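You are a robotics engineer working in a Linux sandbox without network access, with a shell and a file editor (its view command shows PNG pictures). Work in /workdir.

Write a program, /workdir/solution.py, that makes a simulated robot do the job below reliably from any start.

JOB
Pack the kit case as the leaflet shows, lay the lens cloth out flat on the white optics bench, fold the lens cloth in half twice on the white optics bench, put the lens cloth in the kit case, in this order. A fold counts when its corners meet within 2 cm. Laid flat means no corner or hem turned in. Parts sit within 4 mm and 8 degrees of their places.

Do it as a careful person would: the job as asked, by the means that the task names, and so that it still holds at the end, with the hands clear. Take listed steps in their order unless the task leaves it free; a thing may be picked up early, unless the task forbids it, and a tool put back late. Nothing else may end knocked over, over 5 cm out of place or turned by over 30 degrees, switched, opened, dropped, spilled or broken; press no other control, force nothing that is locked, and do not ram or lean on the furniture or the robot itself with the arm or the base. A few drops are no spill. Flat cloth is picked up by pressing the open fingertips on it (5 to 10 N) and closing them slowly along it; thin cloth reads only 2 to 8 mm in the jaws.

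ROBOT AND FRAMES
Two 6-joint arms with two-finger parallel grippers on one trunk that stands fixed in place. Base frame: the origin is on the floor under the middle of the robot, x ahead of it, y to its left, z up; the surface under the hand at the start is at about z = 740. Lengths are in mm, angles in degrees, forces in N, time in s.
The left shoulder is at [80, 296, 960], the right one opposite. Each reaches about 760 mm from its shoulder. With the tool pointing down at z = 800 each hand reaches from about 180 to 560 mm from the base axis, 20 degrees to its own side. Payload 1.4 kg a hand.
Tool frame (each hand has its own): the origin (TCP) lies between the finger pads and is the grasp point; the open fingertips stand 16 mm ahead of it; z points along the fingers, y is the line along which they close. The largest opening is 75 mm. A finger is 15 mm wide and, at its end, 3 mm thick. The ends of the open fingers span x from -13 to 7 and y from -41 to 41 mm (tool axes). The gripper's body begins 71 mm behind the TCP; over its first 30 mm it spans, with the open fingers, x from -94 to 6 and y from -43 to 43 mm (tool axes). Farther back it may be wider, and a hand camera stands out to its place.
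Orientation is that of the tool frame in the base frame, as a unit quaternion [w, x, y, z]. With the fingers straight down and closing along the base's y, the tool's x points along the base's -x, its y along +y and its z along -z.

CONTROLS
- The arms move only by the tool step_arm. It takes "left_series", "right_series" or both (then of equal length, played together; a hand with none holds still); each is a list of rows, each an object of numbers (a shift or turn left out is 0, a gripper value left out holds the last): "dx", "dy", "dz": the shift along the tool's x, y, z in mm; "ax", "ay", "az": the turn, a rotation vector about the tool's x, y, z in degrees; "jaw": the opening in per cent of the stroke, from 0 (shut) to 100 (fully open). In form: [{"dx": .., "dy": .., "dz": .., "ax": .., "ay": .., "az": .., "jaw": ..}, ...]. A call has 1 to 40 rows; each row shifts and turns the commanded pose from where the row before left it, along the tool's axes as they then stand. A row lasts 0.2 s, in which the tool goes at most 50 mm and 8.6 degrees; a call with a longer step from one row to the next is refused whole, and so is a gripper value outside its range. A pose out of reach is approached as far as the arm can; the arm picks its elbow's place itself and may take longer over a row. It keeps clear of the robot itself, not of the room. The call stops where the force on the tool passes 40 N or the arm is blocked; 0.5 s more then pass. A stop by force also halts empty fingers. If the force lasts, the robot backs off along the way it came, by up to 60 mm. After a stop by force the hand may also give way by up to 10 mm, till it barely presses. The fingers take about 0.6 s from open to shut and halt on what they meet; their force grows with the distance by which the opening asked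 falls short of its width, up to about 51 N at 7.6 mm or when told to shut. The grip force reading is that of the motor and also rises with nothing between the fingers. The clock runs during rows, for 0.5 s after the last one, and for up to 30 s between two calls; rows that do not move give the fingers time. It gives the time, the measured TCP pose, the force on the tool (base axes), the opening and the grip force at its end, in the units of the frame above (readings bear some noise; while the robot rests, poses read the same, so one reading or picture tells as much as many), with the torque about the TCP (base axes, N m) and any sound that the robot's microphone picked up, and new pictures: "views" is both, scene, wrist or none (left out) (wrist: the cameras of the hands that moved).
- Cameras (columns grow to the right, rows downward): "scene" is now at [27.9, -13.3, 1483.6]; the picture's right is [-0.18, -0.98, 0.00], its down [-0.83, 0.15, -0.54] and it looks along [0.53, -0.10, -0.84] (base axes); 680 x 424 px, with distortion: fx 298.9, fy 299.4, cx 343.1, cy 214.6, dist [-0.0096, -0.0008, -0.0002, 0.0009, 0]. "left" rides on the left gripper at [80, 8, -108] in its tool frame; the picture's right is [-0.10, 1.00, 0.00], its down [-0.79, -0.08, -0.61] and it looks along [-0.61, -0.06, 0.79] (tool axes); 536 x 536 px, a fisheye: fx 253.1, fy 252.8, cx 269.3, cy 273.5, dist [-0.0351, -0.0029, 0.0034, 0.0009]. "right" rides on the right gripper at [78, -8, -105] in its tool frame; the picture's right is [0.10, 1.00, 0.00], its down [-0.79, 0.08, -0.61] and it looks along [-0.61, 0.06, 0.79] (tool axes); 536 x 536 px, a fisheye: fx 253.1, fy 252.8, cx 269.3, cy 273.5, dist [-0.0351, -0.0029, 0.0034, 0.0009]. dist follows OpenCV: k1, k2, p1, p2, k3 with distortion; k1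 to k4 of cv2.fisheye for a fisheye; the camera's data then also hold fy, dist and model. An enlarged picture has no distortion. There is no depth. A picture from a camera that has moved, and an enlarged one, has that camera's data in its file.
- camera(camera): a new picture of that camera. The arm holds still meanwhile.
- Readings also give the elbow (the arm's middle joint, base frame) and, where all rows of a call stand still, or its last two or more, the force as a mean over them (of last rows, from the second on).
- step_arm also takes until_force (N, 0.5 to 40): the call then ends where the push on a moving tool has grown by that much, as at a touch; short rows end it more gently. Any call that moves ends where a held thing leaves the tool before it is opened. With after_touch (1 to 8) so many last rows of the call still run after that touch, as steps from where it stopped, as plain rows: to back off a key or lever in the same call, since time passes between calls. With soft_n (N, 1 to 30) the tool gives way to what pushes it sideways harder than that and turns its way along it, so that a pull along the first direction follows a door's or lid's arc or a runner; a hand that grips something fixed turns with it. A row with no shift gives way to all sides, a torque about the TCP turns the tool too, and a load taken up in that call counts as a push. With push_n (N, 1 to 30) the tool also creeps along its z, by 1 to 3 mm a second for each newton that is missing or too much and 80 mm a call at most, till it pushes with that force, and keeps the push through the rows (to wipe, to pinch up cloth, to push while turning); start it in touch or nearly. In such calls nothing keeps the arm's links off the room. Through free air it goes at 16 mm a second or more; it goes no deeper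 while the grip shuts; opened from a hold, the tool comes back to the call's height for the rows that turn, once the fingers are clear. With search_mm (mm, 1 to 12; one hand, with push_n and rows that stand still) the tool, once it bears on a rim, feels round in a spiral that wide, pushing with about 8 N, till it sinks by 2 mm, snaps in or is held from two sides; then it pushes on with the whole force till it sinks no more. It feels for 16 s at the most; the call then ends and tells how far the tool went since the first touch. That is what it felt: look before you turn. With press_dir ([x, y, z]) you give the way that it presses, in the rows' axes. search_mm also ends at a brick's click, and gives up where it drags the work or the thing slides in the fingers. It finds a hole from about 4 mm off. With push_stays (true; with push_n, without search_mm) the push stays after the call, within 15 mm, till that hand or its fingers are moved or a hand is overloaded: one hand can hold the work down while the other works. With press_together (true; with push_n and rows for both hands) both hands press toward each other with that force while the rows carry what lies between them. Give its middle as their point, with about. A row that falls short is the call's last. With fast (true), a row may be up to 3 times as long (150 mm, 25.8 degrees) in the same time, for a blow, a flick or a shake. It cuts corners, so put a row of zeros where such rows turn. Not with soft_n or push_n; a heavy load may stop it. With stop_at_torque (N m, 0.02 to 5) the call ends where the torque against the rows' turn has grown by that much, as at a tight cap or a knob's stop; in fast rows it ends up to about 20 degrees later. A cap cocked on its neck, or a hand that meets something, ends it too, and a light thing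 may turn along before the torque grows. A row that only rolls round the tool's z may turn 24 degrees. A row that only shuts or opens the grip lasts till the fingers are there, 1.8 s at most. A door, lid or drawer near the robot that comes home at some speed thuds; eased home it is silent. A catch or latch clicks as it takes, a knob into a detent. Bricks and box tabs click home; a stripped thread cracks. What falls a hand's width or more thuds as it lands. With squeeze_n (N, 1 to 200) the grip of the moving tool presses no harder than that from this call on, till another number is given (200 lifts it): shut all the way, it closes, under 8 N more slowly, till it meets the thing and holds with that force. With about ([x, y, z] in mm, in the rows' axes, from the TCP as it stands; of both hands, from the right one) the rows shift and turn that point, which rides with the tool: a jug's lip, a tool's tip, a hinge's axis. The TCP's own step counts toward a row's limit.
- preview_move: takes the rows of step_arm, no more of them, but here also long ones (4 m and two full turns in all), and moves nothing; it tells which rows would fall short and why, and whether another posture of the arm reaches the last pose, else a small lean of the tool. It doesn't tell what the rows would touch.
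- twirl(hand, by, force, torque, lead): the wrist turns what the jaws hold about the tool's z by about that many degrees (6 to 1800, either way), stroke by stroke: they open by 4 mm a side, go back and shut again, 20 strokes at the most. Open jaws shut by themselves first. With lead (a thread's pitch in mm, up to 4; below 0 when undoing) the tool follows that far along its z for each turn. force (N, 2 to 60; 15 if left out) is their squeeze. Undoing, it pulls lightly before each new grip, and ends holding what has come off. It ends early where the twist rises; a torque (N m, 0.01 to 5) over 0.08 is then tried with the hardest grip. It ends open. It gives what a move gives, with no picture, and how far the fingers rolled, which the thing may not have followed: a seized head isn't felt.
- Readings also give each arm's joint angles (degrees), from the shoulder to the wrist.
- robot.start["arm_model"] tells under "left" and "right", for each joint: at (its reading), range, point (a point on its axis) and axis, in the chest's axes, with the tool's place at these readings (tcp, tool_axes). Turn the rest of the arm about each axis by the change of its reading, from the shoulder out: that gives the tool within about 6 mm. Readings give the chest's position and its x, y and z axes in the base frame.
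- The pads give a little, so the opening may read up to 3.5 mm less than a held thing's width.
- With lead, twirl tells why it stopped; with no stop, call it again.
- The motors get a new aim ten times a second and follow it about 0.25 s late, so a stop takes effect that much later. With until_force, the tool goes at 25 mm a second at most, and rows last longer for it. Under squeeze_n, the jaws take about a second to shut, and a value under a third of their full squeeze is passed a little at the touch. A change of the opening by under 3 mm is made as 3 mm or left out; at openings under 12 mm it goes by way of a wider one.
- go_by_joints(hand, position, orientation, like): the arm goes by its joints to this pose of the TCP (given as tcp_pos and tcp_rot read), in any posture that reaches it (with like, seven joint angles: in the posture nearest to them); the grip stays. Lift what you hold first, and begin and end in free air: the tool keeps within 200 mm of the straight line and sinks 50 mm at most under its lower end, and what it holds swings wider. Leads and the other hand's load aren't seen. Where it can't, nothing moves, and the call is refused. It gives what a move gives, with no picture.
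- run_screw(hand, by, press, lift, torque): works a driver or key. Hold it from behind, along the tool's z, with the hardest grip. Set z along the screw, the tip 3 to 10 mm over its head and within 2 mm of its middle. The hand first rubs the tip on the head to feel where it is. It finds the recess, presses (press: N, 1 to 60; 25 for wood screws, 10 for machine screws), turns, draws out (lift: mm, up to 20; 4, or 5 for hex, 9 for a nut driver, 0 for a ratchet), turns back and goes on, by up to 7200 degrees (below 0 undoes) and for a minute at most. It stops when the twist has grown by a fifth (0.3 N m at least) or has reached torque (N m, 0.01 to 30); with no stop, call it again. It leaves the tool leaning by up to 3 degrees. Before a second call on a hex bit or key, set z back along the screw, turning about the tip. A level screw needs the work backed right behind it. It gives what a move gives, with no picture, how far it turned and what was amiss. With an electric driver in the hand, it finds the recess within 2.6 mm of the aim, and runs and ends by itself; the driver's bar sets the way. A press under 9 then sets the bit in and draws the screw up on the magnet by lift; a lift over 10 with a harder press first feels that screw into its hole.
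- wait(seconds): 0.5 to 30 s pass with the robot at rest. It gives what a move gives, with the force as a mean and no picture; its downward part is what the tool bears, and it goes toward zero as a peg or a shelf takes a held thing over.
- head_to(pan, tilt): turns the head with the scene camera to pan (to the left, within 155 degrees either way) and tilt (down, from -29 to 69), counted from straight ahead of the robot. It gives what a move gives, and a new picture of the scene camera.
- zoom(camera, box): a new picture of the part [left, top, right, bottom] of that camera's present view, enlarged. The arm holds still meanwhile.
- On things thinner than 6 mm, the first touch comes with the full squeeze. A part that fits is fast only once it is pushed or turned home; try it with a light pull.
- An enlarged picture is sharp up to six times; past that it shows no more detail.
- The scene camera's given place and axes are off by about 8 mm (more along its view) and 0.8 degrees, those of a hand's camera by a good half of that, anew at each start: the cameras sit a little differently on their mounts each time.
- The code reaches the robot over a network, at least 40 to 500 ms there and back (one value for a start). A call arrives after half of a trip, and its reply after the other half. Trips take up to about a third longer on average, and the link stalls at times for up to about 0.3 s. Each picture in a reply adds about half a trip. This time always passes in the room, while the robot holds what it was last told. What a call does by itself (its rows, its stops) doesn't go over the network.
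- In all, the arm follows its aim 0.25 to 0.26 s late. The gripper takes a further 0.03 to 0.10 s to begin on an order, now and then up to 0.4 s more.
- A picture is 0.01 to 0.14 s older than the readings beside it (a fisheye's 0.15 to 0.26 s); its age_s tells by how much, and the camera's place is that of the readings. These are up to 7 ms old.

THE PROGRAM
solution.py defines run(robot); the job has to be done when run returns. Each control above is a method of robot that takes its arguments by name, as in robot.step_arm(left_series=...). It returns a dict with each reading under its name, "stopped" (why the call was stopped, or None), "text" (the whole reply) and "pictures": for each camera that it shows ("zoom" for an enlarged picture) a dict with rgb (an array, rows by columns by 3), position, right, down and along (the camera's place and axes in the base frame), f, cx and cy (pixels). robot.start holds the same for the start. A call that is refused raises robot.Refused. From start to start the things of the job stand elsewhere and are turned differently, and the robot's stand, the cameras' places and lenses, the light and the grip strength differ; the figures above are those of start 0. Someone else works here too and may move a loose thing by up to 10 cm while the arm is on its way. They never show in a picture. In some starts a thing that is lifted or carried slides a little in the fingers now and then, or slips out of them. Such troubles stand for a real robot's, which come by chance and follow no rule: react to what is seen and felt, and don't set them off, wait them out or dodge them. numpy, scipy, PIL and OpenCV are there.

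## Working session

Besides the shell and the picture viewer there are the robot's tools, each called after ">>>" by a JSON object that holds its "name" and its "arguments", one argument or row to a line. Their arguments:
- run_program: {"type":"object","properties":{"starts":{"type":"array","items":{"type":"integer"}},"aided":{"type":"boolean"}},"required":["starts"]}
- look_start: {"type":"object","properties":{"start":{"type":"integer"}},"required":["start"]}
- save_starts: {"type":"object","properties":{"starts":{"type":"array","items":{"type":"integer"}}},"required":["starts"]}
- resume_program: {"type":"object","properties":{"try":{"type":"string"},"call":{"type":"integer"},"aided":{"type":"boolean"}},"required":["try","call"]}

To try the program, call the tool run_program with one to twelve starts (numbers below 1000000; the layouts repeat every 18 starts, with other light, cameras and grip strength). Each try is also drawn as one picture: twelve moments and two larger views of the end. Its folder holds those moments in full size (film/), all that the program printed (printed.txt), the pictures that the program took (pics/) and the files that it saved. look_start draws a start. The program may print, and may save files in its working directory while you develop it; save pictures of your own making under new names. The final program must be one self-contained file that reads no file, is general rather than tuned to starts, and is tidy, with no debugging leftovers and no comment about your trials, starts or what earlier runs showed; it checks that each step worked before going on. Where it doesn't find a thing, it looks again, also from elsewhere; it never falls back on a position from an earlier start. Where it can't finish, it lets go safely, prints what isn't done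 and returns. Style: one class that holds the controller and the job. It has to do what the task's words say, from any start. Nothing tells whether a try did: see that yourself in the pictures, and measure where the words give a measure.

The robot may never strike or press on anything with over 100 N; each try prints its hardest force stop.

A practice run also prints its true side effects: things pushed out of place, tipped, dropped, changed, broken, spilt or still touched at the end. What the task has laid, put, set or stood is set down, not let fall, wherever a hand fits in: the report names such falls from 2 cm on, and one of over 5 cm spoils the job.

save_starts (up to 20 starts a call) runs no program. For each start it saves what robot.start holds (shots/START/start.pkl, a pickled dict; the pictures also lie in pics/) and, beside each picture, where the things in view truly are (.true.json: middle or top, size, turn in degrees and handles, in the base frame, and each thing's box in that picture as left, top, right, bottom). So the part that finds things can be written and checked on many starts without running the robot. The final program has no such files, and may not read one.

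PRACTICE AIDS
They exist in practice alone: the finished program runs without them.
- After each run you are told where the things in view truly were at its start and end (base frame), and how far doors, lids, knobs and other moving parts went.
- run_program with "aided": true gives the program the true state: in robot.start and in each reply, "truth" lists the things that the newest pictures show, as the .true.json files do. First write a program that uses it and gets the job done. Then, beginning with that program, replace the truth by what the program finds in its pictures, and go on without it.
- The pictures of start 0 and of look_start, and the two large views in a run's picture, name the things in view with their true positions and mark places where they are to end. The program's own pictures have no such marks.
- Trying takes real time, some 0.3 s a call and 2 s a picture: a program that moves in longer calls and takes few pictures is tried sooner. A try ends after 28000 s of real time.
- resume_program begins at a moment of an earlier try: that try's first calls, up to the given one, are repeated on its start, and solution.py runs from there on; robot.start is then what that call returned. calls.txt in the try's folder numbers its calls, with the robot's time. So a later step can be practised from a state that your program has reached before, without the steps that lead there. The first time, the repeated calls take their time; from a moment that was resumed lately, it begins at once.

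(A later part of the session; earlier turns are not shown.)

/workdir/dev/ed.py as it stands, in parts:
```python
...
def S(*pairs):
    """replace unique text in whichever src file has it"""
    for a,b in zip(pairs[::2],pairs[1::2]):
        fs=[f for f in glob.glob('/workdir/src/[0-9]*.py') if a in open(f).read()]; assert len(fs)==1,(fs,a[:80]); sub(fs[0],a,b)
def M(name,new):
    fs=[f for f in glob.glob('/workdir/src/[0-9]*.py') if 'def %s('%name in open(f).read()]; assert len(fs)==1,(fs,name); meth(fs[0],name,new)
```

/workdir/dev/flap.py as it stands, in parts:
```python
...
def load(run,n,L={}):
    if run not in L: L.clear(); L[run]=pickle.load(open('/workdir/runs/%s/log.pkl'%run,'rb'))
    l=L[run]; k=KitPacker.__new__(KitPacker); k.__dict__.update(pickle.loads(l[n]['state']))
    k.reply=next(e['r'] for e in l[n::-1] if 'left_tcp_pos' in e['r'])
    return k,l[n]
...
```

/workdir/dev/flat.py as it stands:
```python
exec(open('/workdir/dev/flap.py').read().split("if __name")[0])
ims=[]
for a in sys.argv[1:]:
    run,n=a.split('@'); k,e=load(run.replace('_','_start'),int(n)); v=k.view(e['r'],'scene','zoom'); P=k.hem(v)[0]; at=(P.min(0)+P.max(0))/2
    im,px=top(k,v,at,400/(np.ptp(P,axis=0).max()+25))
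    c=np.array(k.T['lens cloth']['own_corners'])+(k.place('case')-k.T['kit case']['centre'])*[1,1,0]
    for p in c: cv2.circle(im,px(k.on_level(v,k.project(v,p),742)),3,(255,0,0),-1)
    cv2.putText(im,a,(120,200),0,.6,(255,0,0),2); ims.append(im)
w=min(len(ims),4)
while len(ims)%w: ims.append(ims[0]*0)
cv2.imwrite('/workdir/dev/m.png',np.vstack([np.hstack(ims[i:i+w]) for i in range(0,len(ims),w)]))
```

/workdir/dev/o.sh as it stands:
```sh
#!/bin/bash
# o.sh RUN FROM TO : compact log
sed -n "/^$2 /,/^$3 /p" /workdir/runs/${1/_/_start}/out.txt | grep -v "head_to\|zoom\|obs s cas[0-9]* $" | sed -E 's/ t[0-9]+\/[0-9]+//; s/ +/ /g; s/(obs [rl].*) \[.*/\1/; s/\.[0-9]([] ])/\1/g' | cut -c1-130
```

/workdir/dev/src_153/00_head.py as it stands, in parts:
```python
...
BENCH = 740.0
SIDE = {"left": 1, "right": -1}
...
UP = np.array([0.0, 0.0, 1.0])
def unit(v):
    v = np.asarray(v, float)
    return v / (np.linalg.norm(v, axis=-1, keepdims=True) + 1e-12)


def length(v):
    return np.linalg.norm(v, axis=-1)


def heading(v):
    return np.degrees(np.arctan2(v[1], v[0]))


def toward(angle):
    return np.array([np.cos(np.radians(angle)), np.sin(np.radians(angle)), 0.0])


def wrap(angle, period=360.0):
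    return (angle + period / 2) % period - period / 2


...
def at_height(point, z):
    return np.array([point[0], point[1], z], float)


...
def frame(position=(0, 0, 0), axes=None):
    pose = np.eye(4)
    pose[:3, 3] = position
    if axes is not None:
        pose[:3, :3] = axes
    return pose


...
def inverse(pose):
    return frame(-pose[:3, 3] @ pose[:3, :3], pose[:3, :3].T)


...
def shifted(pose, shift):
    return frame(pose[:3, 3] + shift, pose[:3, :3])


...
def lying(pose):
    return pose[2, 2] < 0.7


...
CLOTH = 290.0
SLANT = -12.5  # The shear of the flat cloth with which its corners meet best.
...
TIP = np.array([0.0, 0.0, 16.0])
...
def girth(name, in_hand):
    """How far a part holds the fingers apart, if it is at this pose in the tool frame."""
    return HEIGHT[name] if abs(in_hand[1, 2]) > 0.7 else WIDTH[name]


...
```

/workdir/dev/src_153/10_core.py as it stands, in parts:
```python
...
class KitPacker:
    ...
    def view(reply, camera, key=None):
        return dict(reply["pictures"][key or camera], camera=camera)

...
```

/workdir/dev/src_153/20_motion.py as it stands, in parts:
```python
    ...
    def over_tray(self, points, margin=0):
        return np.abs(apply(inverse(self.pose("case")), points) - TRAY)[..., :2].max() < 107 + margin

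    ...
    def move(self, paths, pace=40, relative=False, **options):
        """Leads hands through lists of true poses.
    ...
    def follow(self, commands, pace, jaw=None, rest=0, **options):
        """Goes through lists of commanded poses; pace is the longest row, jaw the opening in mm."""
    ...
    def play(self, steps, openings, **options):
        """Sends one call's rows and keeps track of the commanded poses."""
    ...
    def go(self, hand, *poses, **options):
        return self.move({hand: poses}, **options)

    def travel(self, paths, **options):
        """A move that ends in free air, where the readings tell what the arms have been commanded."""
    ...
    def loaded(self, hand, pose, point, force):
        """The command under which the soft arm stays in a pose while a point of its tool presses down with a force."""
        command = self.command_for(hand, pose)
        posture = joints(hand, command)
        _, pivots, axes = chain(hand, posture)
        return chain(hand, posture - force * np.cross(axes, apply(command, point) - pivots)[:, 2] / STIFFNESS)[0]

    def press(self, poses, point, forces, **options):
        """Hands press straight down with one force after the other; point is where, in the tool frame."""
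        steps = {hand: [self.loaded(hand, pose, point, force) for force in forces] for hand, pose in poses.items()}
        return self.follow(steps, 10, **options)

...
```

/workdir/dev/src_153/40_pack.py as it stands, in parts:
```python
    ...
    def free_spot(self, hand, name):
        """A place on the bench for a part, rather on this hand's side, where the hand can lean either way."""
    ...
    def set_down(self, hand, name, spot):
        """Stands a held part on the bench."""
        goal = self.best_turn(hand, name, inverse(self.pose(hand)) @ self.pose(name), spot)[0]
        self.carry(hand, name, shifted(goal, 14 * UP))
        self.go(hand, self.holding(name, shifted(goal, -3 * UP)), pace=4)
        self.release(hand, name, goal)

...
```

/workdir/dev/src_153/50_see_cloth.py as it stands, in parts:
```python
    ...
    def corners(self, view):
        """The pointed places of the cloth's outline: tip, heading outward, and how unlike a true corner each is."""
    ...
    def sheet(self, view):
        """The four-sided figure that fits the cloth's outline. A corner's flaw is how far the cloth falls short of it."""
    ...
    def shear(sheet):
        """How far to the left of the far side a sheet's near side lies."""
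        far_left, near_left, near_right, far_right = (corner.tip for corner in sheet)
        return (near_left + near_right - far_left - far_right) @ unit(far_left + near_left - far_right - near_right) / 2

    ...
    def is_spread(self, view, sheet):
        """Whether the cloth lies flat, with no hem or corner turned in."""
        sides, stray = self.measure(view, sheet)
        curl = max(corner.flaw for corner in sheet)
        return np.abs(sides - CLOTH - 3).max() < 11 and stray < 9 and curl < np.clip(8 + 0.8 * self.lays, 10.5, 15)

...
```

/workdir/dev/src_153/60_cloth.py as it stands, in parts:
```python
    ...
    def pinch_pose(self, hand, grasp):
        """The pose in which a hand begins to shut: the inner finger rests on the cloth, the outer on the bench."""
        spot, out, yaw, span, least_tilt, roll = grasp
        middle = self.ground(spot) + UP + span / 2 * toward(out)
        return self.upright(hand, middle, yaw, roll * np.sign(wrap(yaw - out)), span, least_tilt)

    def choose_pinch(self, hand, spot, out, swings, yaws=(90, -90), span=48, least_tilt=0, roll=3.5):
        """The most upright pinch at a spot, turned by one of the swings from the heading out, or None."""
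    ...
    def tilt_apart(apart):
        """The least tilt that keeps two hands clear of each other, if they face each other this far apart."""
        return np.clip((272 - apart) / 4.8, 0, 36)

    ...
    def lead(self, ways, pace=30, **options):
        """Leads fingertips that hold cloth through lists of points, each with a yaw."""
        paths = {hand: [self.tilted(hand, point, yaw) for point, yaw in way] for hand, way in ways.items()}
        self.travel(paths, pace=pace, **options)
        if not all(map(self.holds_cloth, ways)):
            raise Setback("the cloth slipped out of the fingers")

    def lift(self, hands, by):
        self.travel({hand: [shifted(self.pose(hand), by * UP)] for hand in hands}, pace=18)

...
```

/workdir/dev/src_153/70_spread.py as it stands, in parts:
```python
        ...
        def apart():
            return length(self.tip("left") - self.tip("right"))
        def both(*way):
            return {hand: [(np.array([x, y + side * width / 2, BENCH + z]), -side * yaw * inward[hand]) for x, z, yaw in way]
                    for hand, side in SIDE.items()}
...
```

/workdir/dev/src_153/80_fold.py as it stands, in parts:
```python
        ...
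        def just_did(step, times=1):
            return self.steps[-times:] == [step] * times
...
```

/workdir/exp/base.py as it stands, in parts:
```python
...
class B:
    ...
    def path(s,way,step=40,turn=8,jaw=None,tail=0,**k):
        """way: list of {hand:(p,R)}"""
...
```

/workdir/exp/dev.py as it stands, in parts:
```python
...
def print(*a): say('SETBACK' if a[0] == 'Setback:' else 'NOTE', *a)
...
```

```bash
cd /workdir; python3 dev/flat.py 153_102@239 153_104@267 153_109@137 153_109@291 153_111@171 153_113@341 153_107@216 153_106@255
```

```text
ayers.
```

View /workdir/dev/m.png

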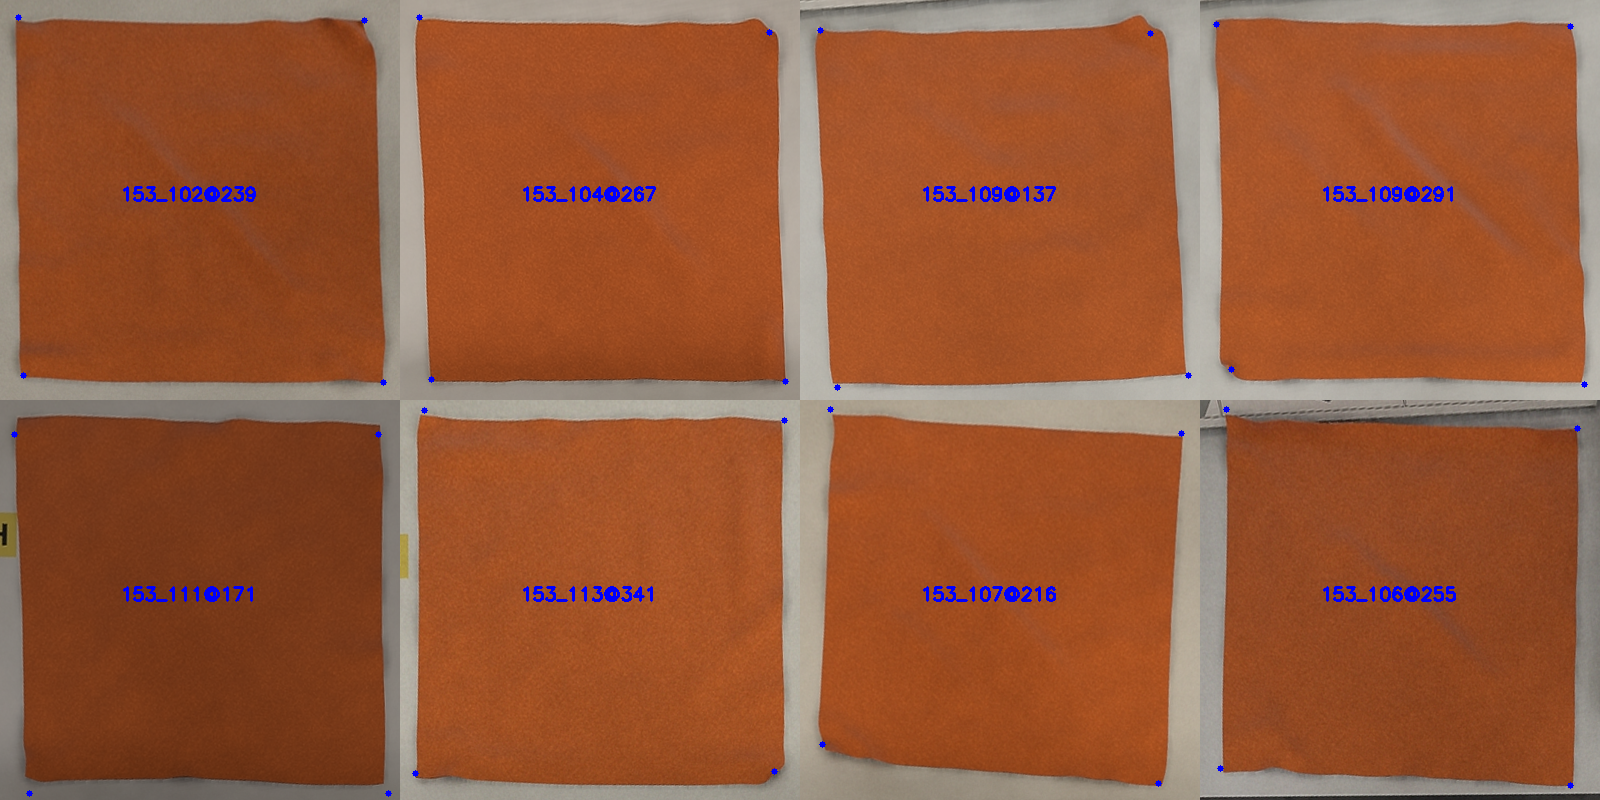

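```bash
cd /workdir && cat > dev/curl.py <<'E'
exec(open('/workdir/dev/flap.py').read().split("if __name")[0])
import os
# per flat-ish look: for own corners 0..3: place, displacement inward / height / seen flaw
for d in sorted(sum([glob.glob('/workdir/runs/%s*'%a) for a in sys.argv[1:]],[])):
    run=os.path.basename(d); t=open(d+'/out.txt').read()
    for m in re.finditer(r'^CLOTH (\d+) open (0\.9[4-9]|1).* seen',t,re.M):
        n=int(m.group(1)); last=re.findall(r'^STEP \d+ (\w+)',t[:m.start()],re.M)[-1:]
        if last==['slant']: continue
        k,e=load(run,n); v=k.view(e['r'],'scene','zoom'); sh=k.sheet(v); q=np.array([c.tip for c in sh]); c=np.array(k.T['lens cloth']['own_corners']).astype(float)
        j=[np.argmin(length(q-p)) for p in c]; dlt=(c-q[j])[:,:2]; dlt-=np.median(dlt,0); inw=-(dlt*unit(q[j]-q.mean(0))[:,:2]).sum(1); inw-=np.sort(inw)[:2].mean()
        print(run[9:],n,'  '.join('%s %2.0f/%2.0f/%2.0f'%(('FL','NL','NR','FR')[j[i]],inw[i],c[i,2]-741,sh[j[i]].flaw) for i in range(4)),'ok'*int(k.is_spread(v,sh)))
E
python3 dev/curl.py 153 148
```

```text
90 251 FL  0/ 0/ 2  NL 12/13/13  NR -0/ 0/ 3  FR 52/23/29 
90 274 NL  1/ 1/ 1  FL  3/ 0/ 6  FR  7/11/ 4  NR -1/ 0/ 2 ok
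91 158 FR -2/ 3/ 3  FL 59/24/13  NL  7/13/ 9  NR  2/ 0/ 5 
91 175 NR -0/ 0/ 2  NL 18/24/19  FL  0/ 0/ 4  FR 11/ 8/ 6 
91 192 FR  1/ 0/10  FL  4/17/ 4  NL -1/ 0/ 3  NR  4/ 0/ 6 
91 265 FR -0/ 1/ 4  FL  3/ 0/ 9  NL  0/ 0/ 4  NR  4/ 3/ 7 ok
92 165 FR -1/ 0/ 2  FL 10/14/ 4  NL  7/11/ 7  NR  1/ 1/ 1 ok
92 283 NR  1/ 6/ 3  NL -0/ 0/ 1  FL  0/ 0/ 3  FR 25/15/ 7 ok
93 125 NR  0/ 0/ 2  NL  8/12/10  FL -0/ 3/ 1  FR 63/16/32 
93 142 FR  3/ 1/ 2  FL  1/ 0/ 4  NL -1/ 0/ 2  NR  1/ 0/ 3 ok
93 222 FL -0/ 0/ 1  NL  0/ 0/ 1  NR  0/ 0/ 3  FR  3/ 0/ 6 ok
94 161 FR  5/17/ 9  NR  2/ 0/ 5  NL -2/ 0/ 1  FL 74/ 1/22 
94 177 NR  6/ 2/ 6  FR -0/ 7/ 1  FL  3/ 5/ 1  NL  0/ 0/ 1 ok
94 292 FL 11/16/ 4  FR  0/ 0/ 4  NR -0/ 1/ 3  NL  0/ 0/ 3 ok
96 162 NR -0/ 0/ 0  FR  5/ 0/ 6  FL  9/18/ 8  NL  0/ 0/ 2 ok
98 185 NR  4/ 2/ 7  FR -1/ 0/ 5  FL  8/14/ 2  NL  1/ 0/ 2 ok
99 267 FR -0/ 1/ 3  FL 12/ 9/ 8  NL  0/ 4/ 2  NR  0/ 1/ 1 ok
102 188 NR -0/ 2/ 3  FR 15/ 9/13  FL  0/ 5/ 9  NL  9/ 0/ 3 
102 225 NR  0/ 1/ 2  FR 15/13/11  FL -0/ 2/ 2  NL  4/ 0/ 3 ok
103 146 FR -2/ 0/ 4  FL 13/17/ 9  NL  2/ 6/ 2  NR  2/ 1/ 2 ok
103 169 NR  1/ 7/ 4  NL -1/ 0/ 3  FL  1/ 0/ 4  FR  1/ 0/ 1 ok
104 260 NR -0/ 0/ 1  FR 10/ 0/ 8  FL  0/ 5/ 2  NL  1/ 2/ 2 ok
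105 144 FR -1/ 0/ 1  FL  2/ 3/ 2  NL  1/ 7/ 2  NR  3/ 0/ 5 ok
106 160 FR  3/ 0/ 6  NR  2/ 0/ 0  NL  3/ 0/ 1  FL -2/ 0/ 1 ok
106 241 FL  1/22/ 3  FR  4/15/ 4  NR -1/ 0/ 0  NL  1/ 0/ 2 ok
107 179 FR  3/ 0/ 5  NR  1/ 0/ 1  NL -1/ 0/ 1  FL 10/ 0/11 
107 202 NR  2/ 0/ 3  FR  0/ 0/ 1  FL -0/ 2/ 1  NL 10/15/11 ok
108 158 FR  0/ 2/ 0  NR  4/ 1/ 5  NL -0/ 0/ 2  FL 10/ 1/12 
108 183 NR -2/ 0/ 2  FR  2/ 0/ 4  FL  3/10/ 0  NL  2/13/ 8 ok
109 137 NR  1/ 0/ 3  FR  9/ 0/ 7  FL  2/12/ 3  NL -1/ 0/ 3 ok
109 284 NR -1/ 0/ 5  NL 10/11/11  FL  3/ 0/ 4  FR  1/ 0/ 5 ok
109 381 NL -2/ 0/ 2  NR  2/ 0/ 4  FR  2/ 3/ 2  FL 30/17/15 
109 398 FL  0/ 0/ 3  FR 16/ 7/10  NR -0/ 0/ 2  NL  3/ 0/ 3 ok
110 138 FR  2/ 0/ 3  FL -0/ 1/ 1  NL  7/11/ 8  NR  0/ 0/ 1 ok
110 357 NL 12/13/10  FL  0/ 4/ 1  FR  6/ 0/ 7  NR -0/ 1/ 2 ok
111 164 FR  3/ 0/ 6  FL  1/ 1/ 4  NL  2/ 6/ 4  NR -1/ 0/ 1 ok
112 150 FR  3/ 4/ 4  NR  2/ 0/ 2  NL -1/ 0/ 0  FL  1/ 1/ 4 ok
113 161 NR  2/ 9/ 4  NL  7/ 0/ 2  FL -2/16/11  FR 12/ 0/ 7 
113 178 FR  4/ 0/ 6  FL -1/ 1/ 0  NL  1/11/ 5  NR 10/ 8/11 
113 201 NR  1/ 8/ 7  NL -1/ 0/ 1  FL  3/ 0/ 3  FR 14/ 3/12 
113 217 FR  0/ 0/ 6  FL  9/11/ 5  NL -0/ 6/ 3  NR 10/10/12 
113 233 NR  0/ 9/ 8  NL -0/ 0/ 2  FL  0/ 0/ 2  FR 14/ 3/14 
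113 249 FR  1/ 0/ 4  FL  3/ 6/ 3  NL -1/ 3/ 2  NR 10/11/13 
113 327 FR  2/ 0/ 4  FL  3/ 7/ 1  NL -2/ 5/ 2  NR 10/10/12 ok
```

```bash
cd /workdir && grep -l "Refused" dev/*.py; sed -n 1,119p src/20_motion.py; dev/o.sh 153_104 1 130 | grep -B3 -A2 SETB | grep -v "obs" | cut -c1-120 | head -60
```

```text
dev/lib.py

    # ------------------------------------------------------------------ motion

    def command_for(self, hand, target):
        """The pose to ask of an arm so that its tool truly gets to the target."""
        pose = target
        for _ in range(4):
            posture = joints(hand, pose)
            pose = chain(hand, posture)[0] @ inverse(self.true_pose(hand, posture, self.mean)) @ target
        return pose

    def leeway(self, hand, target):
        return slack(hand, self.command_for(hand, target))

    def first_in_reach(self, hand, poses, margin):
        return next((pose for pose in poses if slack(hand, pose) > -19 and self.leeway(hand, pose) > margin), None)

    def leaning(self, hand, pose, margin=0):
        """The pose, leant about the fingertips as far as the reach or the trunk makes needful."""
        tip = apply(pose, TIP)
        hinges = toward(heading(tip - SHOULDER * [1, SIDE[hand], 1]) - 90), toward(90)
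        leant = (frame(tip, turn(lean * hinge) @ pose[:3, :3]) @ frame(-TIP) for lean in range(0, 91, 3) for hinge in hinges)
        reached = self.first_in_reach(hand, leant, margin)
        return pose if reached is None else reached

    def clearance(self, points, ignore=()):
        """The least distance from these points to the leaflet and to the things on the bench."""
        sheet = self.leaflet @ frame(axes=turn([0, np.degrees(np.arcsin(LEAFLET_SLOPE[0])), 0]))
        gaps = [outside_box(apply(inverse(sheet), points), (-4, -216, -100), (200, 216, 304))]
        for name in set(self.things) - set(ignore):
            local = apply(inverse(self.pose(name)), points)
            if name == "case":
                hollow = outside_box(local - TRAY, (-103, -103, -200), (103, 103, 900))
                gaps.append(np.maximum(outside_box(local, *SHAPES[name][0][[0, -1]]), -hollow))
            else:
                gaps.append(outside_box(np.c_[length(local[:, :2]), local[:, 2]], (-19, -9), (19, HEIGHT[name])))
        return np.min(gaps)

    def over_tray(self, points, margin=0):
        return np.abs(apply(inverse(self.pose("case")), points) - TRAY)[..., :2].max() < 107 + margin

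    def ground(self, points):
        """The places under these points: on the bench, on the tray's floor or on the foam."""
        local = apply(inverse(self.pose("case")), points)[..., :2]
        in_case = outside_box(local, *SHAPES["case"][0][[0, -1], :2]) < 0
        return points * [1, 1, 0] + (BENCH + in_case * np.where(local[..., 0] > 72, FOAM, TRAY[2]))[..., None] * UP

    def hand_points(self, hand, opening):
        """Points all over a hand, in its tool frame."""
        fingers = [(FINGER_END + [0, opening / 2, 0]) * [1, side, 1] for side in (1, -1)]
        return np.concatenate([filled(piece) for piece in fingers + self.hand_bulk(hand, opening)])

    def move(self, paths, pace=40, relative=False, **options):
        """Leads hands through lists of true poses.

        With relative, each arm keeps its present lag behind its command, so that small steps come true.
        """
        ways = {}
        for hand, path in paths.items():
            lag, twist = gap(self.read_pose(hand), self.aim[hand]) if relative else np.zeros((2, 3))
            commands = [self.command_for(hand, self.leaning(hand, pose)) for pose in path]
            ways[hand] = [frame(c[:3, 3] + lag, turn(twist) @ c[:3, :3]) for c in commands]
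        return self.follow(ways, pace, **options)

    def follow(self, commands, pace, jaw=None, rest=0, **options):
        """Goes through lists of commanded poses; pace is the longest row, jaw the opening in mm."""
        ways = {hand: [self.aim[hand], *way] for hand, way in commands.items()}
        rest += 3 * ("views" in options)  # A picture is older than its readings, so the arm has to settle first.
        legs = np.array([[length(np.array(gap(a, b))) for a, b in zip(way, way[1:])] for way in ways.values()])
        counts = np.ceil((legs / [pace, 8]).max((0, 2)) + 1e-6).astype(int)
        steps = {hand: [blend(a, b, (i + 1) / n) for a, b, n in zip(way, way[1:], counts) for i in range(n)]
                 + way[-1:] * rest for hand, way in ways.items()}
        for first in range(0, counts.sum() + rest, 40):
            batch = {hand: poses[first:first + 40] for hand, poses in steps.items()}
            reply = self.play(batch, [] if jaw is None else [jaw], **options)
            if reply["stopped"]:
                break
        return reply

    def play(self, steps, openings, **options):
        """Sends one call's rows and keeps track of the commanded poses."""
        series = {}
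        for hand, poses in steps.items():
            poses.insert(0, self.aim[hand])
            changes = [inverse(a) @ b for a, b in zip(poses, poses[1:])]
            rows = [np.r_[change[:3, 3], turn_vector(change[:3, :3])].round(4).tolist() for change in changes]
            series[hand + "_series"] = [dict(zip(("dx", "dy", "dz", "ax", "ay", "az"), row)) for row in rows]
            for row, opening in zip(series[hand + "_series"], openings):
                row["jaw"] = float(opening / 0.75)
        reply = self.call("step_arm", **series, **options)
        if any("out of reach" in key for key in reply):
            reply["stopped"] = reply["stopped"] or "out of reach"
        for hand, poses in steps.items():
            self.aim[hand] = poses[-1]
            if reply["stopped"]:
                self.aim[hand], self.traces[hand] = self.read_pose(hand), np.zeros((2, 0, 3))
        return reply

    def realign(self, hand):
        """After a stop the commanded pose is not known well; it is fitted to the poses read in free air since."""
        marks = 50 * np.r_[np.eye(3), -np.eye(3)]
        aimed, read = (np.r_[earlier[-90:], apply(pose, marks)]
                       for earlier, pose in zip(self.traces[hand], (self.aim[hand], self.read_pose(hand))))
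        left, _, right = np.linalg.svd((read - read.mean(0)).T @ (aimed - aimed.mean(0)))
        fix = frame(read.mean(0), left @ right) @ frame(-aimed.mean(0))
        self.aim[hand], self.traces[hand] = fix @ self.aim[hand], (apply(fix, aimed), read)

    def go(self, hand, *poses, **options):
        return self.move({hand: poses}, **options)

    def travel(self, paths, **options):
        """A move that ends in free air, where the readings tell what the arms have been commanded."""
        reply = self.move(paths, **options)
        if reply["stopped"]:
            raise Setback("the move was stopped: " + reply["stopped"])
        for hand in set(paths) & set(self.traces):
            self.realign(hand)
        return reply

27 r [517 -88 785] yaw 65 tilt 21 F [ 0 1 -2] op 28 
28 r [ 510 -183 852] yaw 36 tilt 21 F [1 1 0] op 0 stopped in row 7 (right hand): the held thing left the tool; 
SETBACK Setback: the move was stopped: stopped in row 7 (right hand): the held thing left the tool; the commanded pose i
29 r [ 510. -183 852] yaw 36 tilt 21 F [ 0 0 -1] op 51 
30 r [ 509 -183 865] yaw 36 tilt 20 F [ 0 0 -1] op 51 
--
82 l [364 64 831] yaw 70 tilt 45 F [0 1 0] op 42 
83 l [248 519 979] yaw 31 tilt 9 F [2 1 1] op 42 
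GUESS 86 camera 1.00 [3.0, 0.7, 0] axis [0. 0. 1.] None 6s
SETBACK Setback: the right hand cannot grasp the camera
GUESS 89 camera 1.00 [3.5, 0.8, 0] axis [0. 0. 1.] None 6s
90 r [365 57 844] yaw 70 tilt 22 F [0 0 0] op 50 
--
94 r [359 55 788] yaw 71 tilt 21 F [0 0 0] op 28 
95 r [ 485 -249 840] yaw 10 tilt 22 F [-3 0 0] op 9 stopped in row 19 (right hand): the held thing left the tool 
SETBACK Setback: the move was stopped: stopped in row 19 (right hand): the held thing left the tool; the commanded pose 
96 r [ 485 -248 841] yaw 10 tilt 22 F [ 0 0 -1] op 52 
97 r [ 483 -248 865] yaw 10 tilt 22 F [-2 -1 -2] op 52 
--
106 r [ 459 -204 787] yaw 19 tilt 11 F [-1 0 -2] op 28 
107 r [ 476 -239 841] yaw 13 tilt 12 F [ 0 -1 0] op 9 stopped in row 4 (right hand): the held thing left the tool; 
SETBACK Setback: the move was stopped: stopped in row 4 (right hand): the held thing left the tool; the commanded pose i
108 r [ 476 -239 842. ] yaw 13 tilt 12 F [0 0 0] op 51 
109 r [ 476 -239 866] yaw 13 tilt 12 F [0 0 0] op 51 
--
118 r [ 440 -175 768] yaw -54 tilt 46 F [ 1 0 -1] op 28 
119 r [ 442 -174 783] yaw -84 tilt 35 F [ 0 0 -1] op 28 REACH 
SETBACK Setback: the move was stopped: out of reach
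120 r [ 444 -172 841] yaw -85 tilt 34 F [ 0 -1 -1] op 28 
121 r [ 363 -144 802] yaw -90 tilt 45 F [-1 -4 10] op 28 
```

```bash
cd /workdir && dev/o.sh 153_104 33 160 | grep -E "GUESS|SETB|squee|stopped|^1(1[6-9]|2[0-9]|3[0-3]) " | cut -c1-110; grep -iE "fall|fell|drop" runs/153_start104/printed.txt | head -3; grep -n "^12[1-9] \|^13[0-9] " runs/153_start104/out.txt | grep -i "stop" | cut -c1-220
```

```text
GUESS 34 camera 0.86 [0.6, 1.7, 0] axis [ 0 -0 0. ] None 9s
38 l [ 376 -141 758] yaw 67 tilt 20 F [1 1 1] op 49 squee=30 
GUESS 47 camera 0.98 [-0.3, -0.5, 0] axis [-1. -0. 0.] None 8s
51 r [297 154 758] yaw -269 tilt 19 F [0 2 0] op 49 squee=30 
GUESS 60 camera 0.99 [1.5, -1.0, 0] axis [-1. -0. 0.] None 17s
64 r [ 313 -120 760] yaw 1 tilt 0 F [1 0 2] op 28 squee=30 
GUESS 73 camera 0.95 [3.0, 0.4, 0] axis [-1. -0. 0.] None 8s
77 l [329. -98 756] yaw 1 tilt 45 F [ 0 -1 1] op 28 squee=30 
GUESS 86 camera 1.00 [3.0, 0.7, 0] axis [0. 0. 1.] None 6s
SETBACK Setback: the right hand cannot grasp the camera
GUESS 89 camera 1.00 [3.5, 0.8, 0] axis [0. 0. 1.] None 6s
93 r [364 59. 782] yaw 71 tilt 22 F [ 0 -1 0] op 28 squee=30 
95 r [ 485 -249 840] yaw 10 tilt 22 F [-3 0 0] op 9 stopped in row 19 (right hand): the held thing left the to
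SETBACK Setback: the move was stopped: stopped in row 19 (right hand): the held thing left the tool; the comma
GUESS 101 camera 1.00 [4.5, 0.5, 0] axis [0. 0. 1.] None 6s
105 r [ 463 -203 779] yaw 19 tilt 12 F [0 0 2] op 28 squee=30 
107 r [ 476 -239 841] yaw 13 tilt 12 F [ 0 -1 0] op 9 stopped in row 4 (right hand): the held thing left the t
SETBACK Setback: the move was stopped: stopped in row 4 (right hand): the held thing left the tool; the comman
GUESS 113 camera 1.00 [5.0, 1.1, 0] axis [-0 0 0. ] None 4s
116 r [ 441 -175 758] yaw -54 tilt 46 F [-1 0 1] op 51 
117 r [ 442. -174 758] yaw -54 tilt 45 F [0 0 0] op 28 squee=30 
118 r [ 440 -175 768] yaw -54 tilt 46 F [ 1 0 -1] op 28 
119 r [ 442 -174 783] yaw -84 tilt 35 F [ 0 0 -1] op 28 REACH 
SETBACK Setback: the move was stopped: out of reach
120 r [ 444 -172 841] yaw -85 tilt 34 F [ 0 -1 -1] op 28 
121 r [ 363 -144 802] yaw -90 tilt 45 F [-1 -4 10] op 28 
122 r [ 367 -146 801] yaw -93 tilt 48 F [ -5 -10 37] op 28 
123 r [ 370 -147. 812] yaw -94 tilt 50 F [-1 -1 0] op 32 stopped in row 1 (right hand): the force on the tool 
124 r [ 379 -157 897] yaw -97 tilt 53 F [ 0 0 -1] op 32 
125 r [ 222 -512 989] yaw -34 tilt 6 F [ 0 -1 -1] op 32 
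GUESS 128 camera 0.99 [5.3, 0.5, 0] axis [-0 0 0. ] None 4s
129 l [ 358 -100 815] yaw -69 tilt 44 F [-2 2 1] op 50 
130 l [ 359 -101 788] yaw -69 tilt 45 F [0 0 1] op 50 
131 l [ 351 -104 758] yaw -70 tilt 45 F [0 0 0] op 50 
132 l [ 352 -104 759] yaw -70 tilt 45 F [0 0 0] op 28 squee=30 
133 l [352 -97 761. ] yaw -69 tilt 44 F [ 1 1 -1] op 28 
GUESS 141 camera 1.00 [4.8, -0.4, 0] axis [0. 0. 1.] None 5s
145 r [405 38 780. ] yaw 70 tilt 22 F [0 0 2] op 28 squee=30 
194:123 t369/582 r [ 370.4 -147.   812.5] yaw -94 tilt 50 F [-1 -1  0] op 32.8   stopped in row 1 (right hand): the force on the tool passed  
```

```bash
cd /workdir && cat > /tmp/p.py <<'E'
exec(open('/workdir/dev/ed.py').read())
M('slide','''
    def slide(self, middle, goal, by):
        """The left hand presses its open fingers on the folded cloth, turns it, and moves its middle to the goal.

        It moves only while its fingers are abreast: any other drag tips the hand, so that one of them lifts off.
        """
        by, abreast = np.clip(by / 0.96, -156, 156), wrap(heading(goal - middle) + 25, 180) - 25
        halfway = np.clip(-25, abreast - abs(by) / 2, abreast + abs(by) / 2)
        way = [self.tilted("left", at_height(point, BENCH + 4), yaw)
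               for point, yaws in ((middle, (halfway - by / 2, abreast)), (goal, (abreast, halfway + by / 2)))
               for yaw in np.linspace(*yaws, int(np.ptp(yaws) / 7) + 2)]
        self.travel({"left": [shifted(way[0], lift * UP) for lift in (100, 25)]}, jaw=72)
        self.go("left", way[0], pace=10, relative=True)
        self.press({"left": way[0]}, TIP, [7])
        self.follow({"left": [self.loaded("left", pose, TIP, 7) for pose in way]}, 12, rest=1)
        self.spine += 0.8 * by
        self.press({"left": self.pose("left")}, TIP, [4, 0])
        self.lift(["left"], 70)
''')
S('''    def spread(self, view):''','''    def uncurl(self, sheet):
        """Shut fingertips press just inside of curled near corners; the inner one stays while the outer one strokes them flat."""
        curled = {hand: corner for hand, corner in zip(SIDE, sheet[1:3]) if corner.flaw > CURL}
        span, ways = np.clip(2 * max(corner.flaw for corner in curled.values()) + 18, 44, 70), {}
        openings = np.r_[np.arange(4, span, 5), span, span]
        for hand, corner in curled.items():
            spot = corner.tip - (span - 7) * toward(corner.out)
            grasp = self.choose_pinch(hand, spot, corner.out, (0, 12, -12), span=span, roll=-2.5)
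            if grasp:
                pose = self.pinch_pose(hand, grasp)
                ways[hand] = [shifted(pose, (opening - grasp.span) / 2 * toward(grasp.out)) for opening in openings]
        if ways:
            self.land({hand: way[0] for hand, way in ways.items()}, 0)
            self.press({hand: way[0] for hand, way in ways.items()}, TIP, [5])
            self.play({hand: [self.loaded(hand, pose, TIP, 5) for pose in way] for hand, way in ways.items()}, openings)
            self.lift(ways, 70)

    def spread(self, view):''',
'''    def open_and_rise(''','''    def land(self, poses, jaw):
        """Brings fingertips down on the cloth from above."""
        self.travel({hand: [shifted(pose, lift * UP) for lift in (100, 25)] for hand, pose in poses.items()}, jaw=jaw)
        self.move({hand: [pose] for hand, pose in poses.items()}, pace=8, relative=True)

    def open_and_rise(''',
'''        self.travel({"left": [shifted(way[0], lift * UP) for lift in (100, 25)]}, jaw=72)
        self.go("left", way[0], pace=10, relative=True)
''','''        self.land({"left": way[0]}, 72)
''',
'''        self.travel({hand: [shifted(way[0], lift * UP) for lift in (100, 25)] for hand, way in ways.items()}, jaw=0)
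        self.move({hand: way[:1] for hand, way in ways.items()}, pace=8, relative=True)
''','''        self.land({hand: way[0] for hand, way in ways.items()}, 0)
''',
'''            def plan(hand, corners):
                spot = corners[0].tip - 13 * SIDE[hand] * toward(across)''','''            inset = np.clip((width - 190) / 2, 13, 33)  # A pinch on the very corner leaves it curled.
            def plan(hand, corners):
                spot = corners[0].tip - inset * SIDE[hand] * toward(across)''',
'self.tilt_apart(width - 26)','self.tilt_apart(width - 2 * inset)',
'def tilted(self, hand, point, yaw):','def tilted(self, hand, point, yaw, least_tilt=6):',
'tilts = np.arange(6, np.clip(90 - abs(aside), 7, 38) if','tilts = np.arange(least_tilt, np.clip(90 - abs(aside), least_tilt + 1, 38) if',
'''    def lead(self, ways, pace=30, **options):''','''    def lead(self, ways, pace=30, least_tilt=6, **options):''',
'self.tilted(hand, point, yaw) for point, yaw in way]','self.tilted(hand, point, yaw, least_tilt) for point, yaw in way]',
'''        def both(*way):
            return {hand: [(np.array([x, y + side * width / 2, BENCH + z]), -side * yaw * inward[hand]) for x, z, yaw in way]
                    for hand, side in SIDE.items()}
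        width = max(apart() - 8, 240)
        self.lift(SIDE, 50)
        self.lead(both((near + 70, 170, 70), (near + 50, 315, 80)))
''','''        def both(pace, *way, rest=0):
            self.lead({hand: [(np.array([x, y + side * width / 2, BENCH + z]), -side * yaw * inward[hand]) for x, z, yaw in way]
                       for hand, side in SIDE.items()}, pace, max(self.tilt_apart(width), 6), rest=rest)
        width = max(apart() - 8, 215)
        self.lift(SIDE, 50)
        both(30, (near + 70, 170, 70), (near + 50, 315, 80))
''','self.lead(both((near + 50, 315, 80)), pace=12, rest=1)','both(12, (near + 50, 315, 80), rest=1)',
'self.lead(both((max(edge - 35, 190), 305, 80), (max(edge - 35, 190), 215, 80)), pace=22)','both(22, (max(edge - 35, 190), 305, 80), (max(edge - 35, 190), 215, 80))',
'self.lead(both((edge + 150, 150, 80), (near + 255, 42, 70)), pace=18)','both(18, (edge + 150, 150, 80), (near + 255, 42, 70))',
'(angle + 4, 4, 25)','(angle + 4.5, 4, 25)','self.over_tray(points, 8)','self.over_tray(points, 20)',
'''        if self.is_spread(view, sheet) and not just_did("fold", 2):
            return "fold" if abs(self.shear(sheet) - SLANT) < 5 or just_did("slant", 2) else "slant"
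        return "spread"
''','''        if not self.is_spread(view, sheet) or just_did("fold", 2):
            return "spread"
        if max(sheet.near_left.flaw, sheet.near_right.flaw) > CURL and just_did("spread"):
            return "uncurl"
        if max(corner.flaw for corner in sheet) > min(CURL + 1 + 0.6 * len(self.openness) + 0.3 * self.lays + 3 * just_did("slant"), 15):
            return "spread"
        return "fold" if abs(self.shear(sheet) - SLANT) < 5 or just_did("slant", 2) else "slant"
''',
'''        """Whether the cloth lies flat, with no hem or corner turned in."""''','''        """Whether the outline is that of the whole cloth, with no hem turned in."""''',
'''        curl = max(corner.flaw for corner in sheet)
''','',' and curl < np.clip(8 + 0.8 * self.lays, 10.5, 15)','',
'''        self.girth = girth(name, inverse(offset))
''','''        self.girth, self.taken_from = girth(name, inverse(offset)), self.pose(name)
''','self.at_work = self.girth = None','self.at_work = self.girth = self.taken_from = None',
'self.set_down(hand, name, frame(self.free_spot(hand, name)))','self.set_down(hand, name, self.taken_from if lying(self.taken_from) else frame(self.free_spot(hand, name)))')
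E
python3 /tmp/p.py; grep -n "^SLANT\|^CLOTH" src/00_head.py; sed -n 34,62p src/10_core.py
```

```text
158:CLOTH = 290.0
159:SLANT = -12.5  # The shear of the flat cloth with which its corners meet best.
    def call(self, control, **arguments):
        reply = getattr(self.robot, control)(**arguments)
        if self.at_work in CAPS and any(sound in str(reply.get("heard")) for sound in ("snap", "click")):
            self.clicked.add(self.at_work)
        if "left_tcp_pos" in reply:
            self.reply = reply
            for hand in SIDE:
                posture = joints(hand, self.read_pose(hand))
                self.forget_play(hand, length(posture - self.posture[hand]))
                self.posture[hand] = posture
        return reply

    def read_pose(self, hand):
        w, *xyz = self.reply[hand + "_tcp_rot"]
        angle = 2 * np.degrees(np.arctan2(length(xyz), w))
        return frame(self.reply[hand + "_tcp_pos"], turn(unit(xyz) * angle))

    def opening(self, hand):
        return self.reply[hand + "_opening"]

    @staticmethod
    def view(reply, camera, key=None):
        return dict(reply["pictures"][key or camera], camera=camera)

    def picture(self, camera):
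        return self.view(self.call("camera", camera=camera), camera)

    def face(self, point):
        way = np.asarray(point) - [0, 0, self.scene["position"][2]]
```

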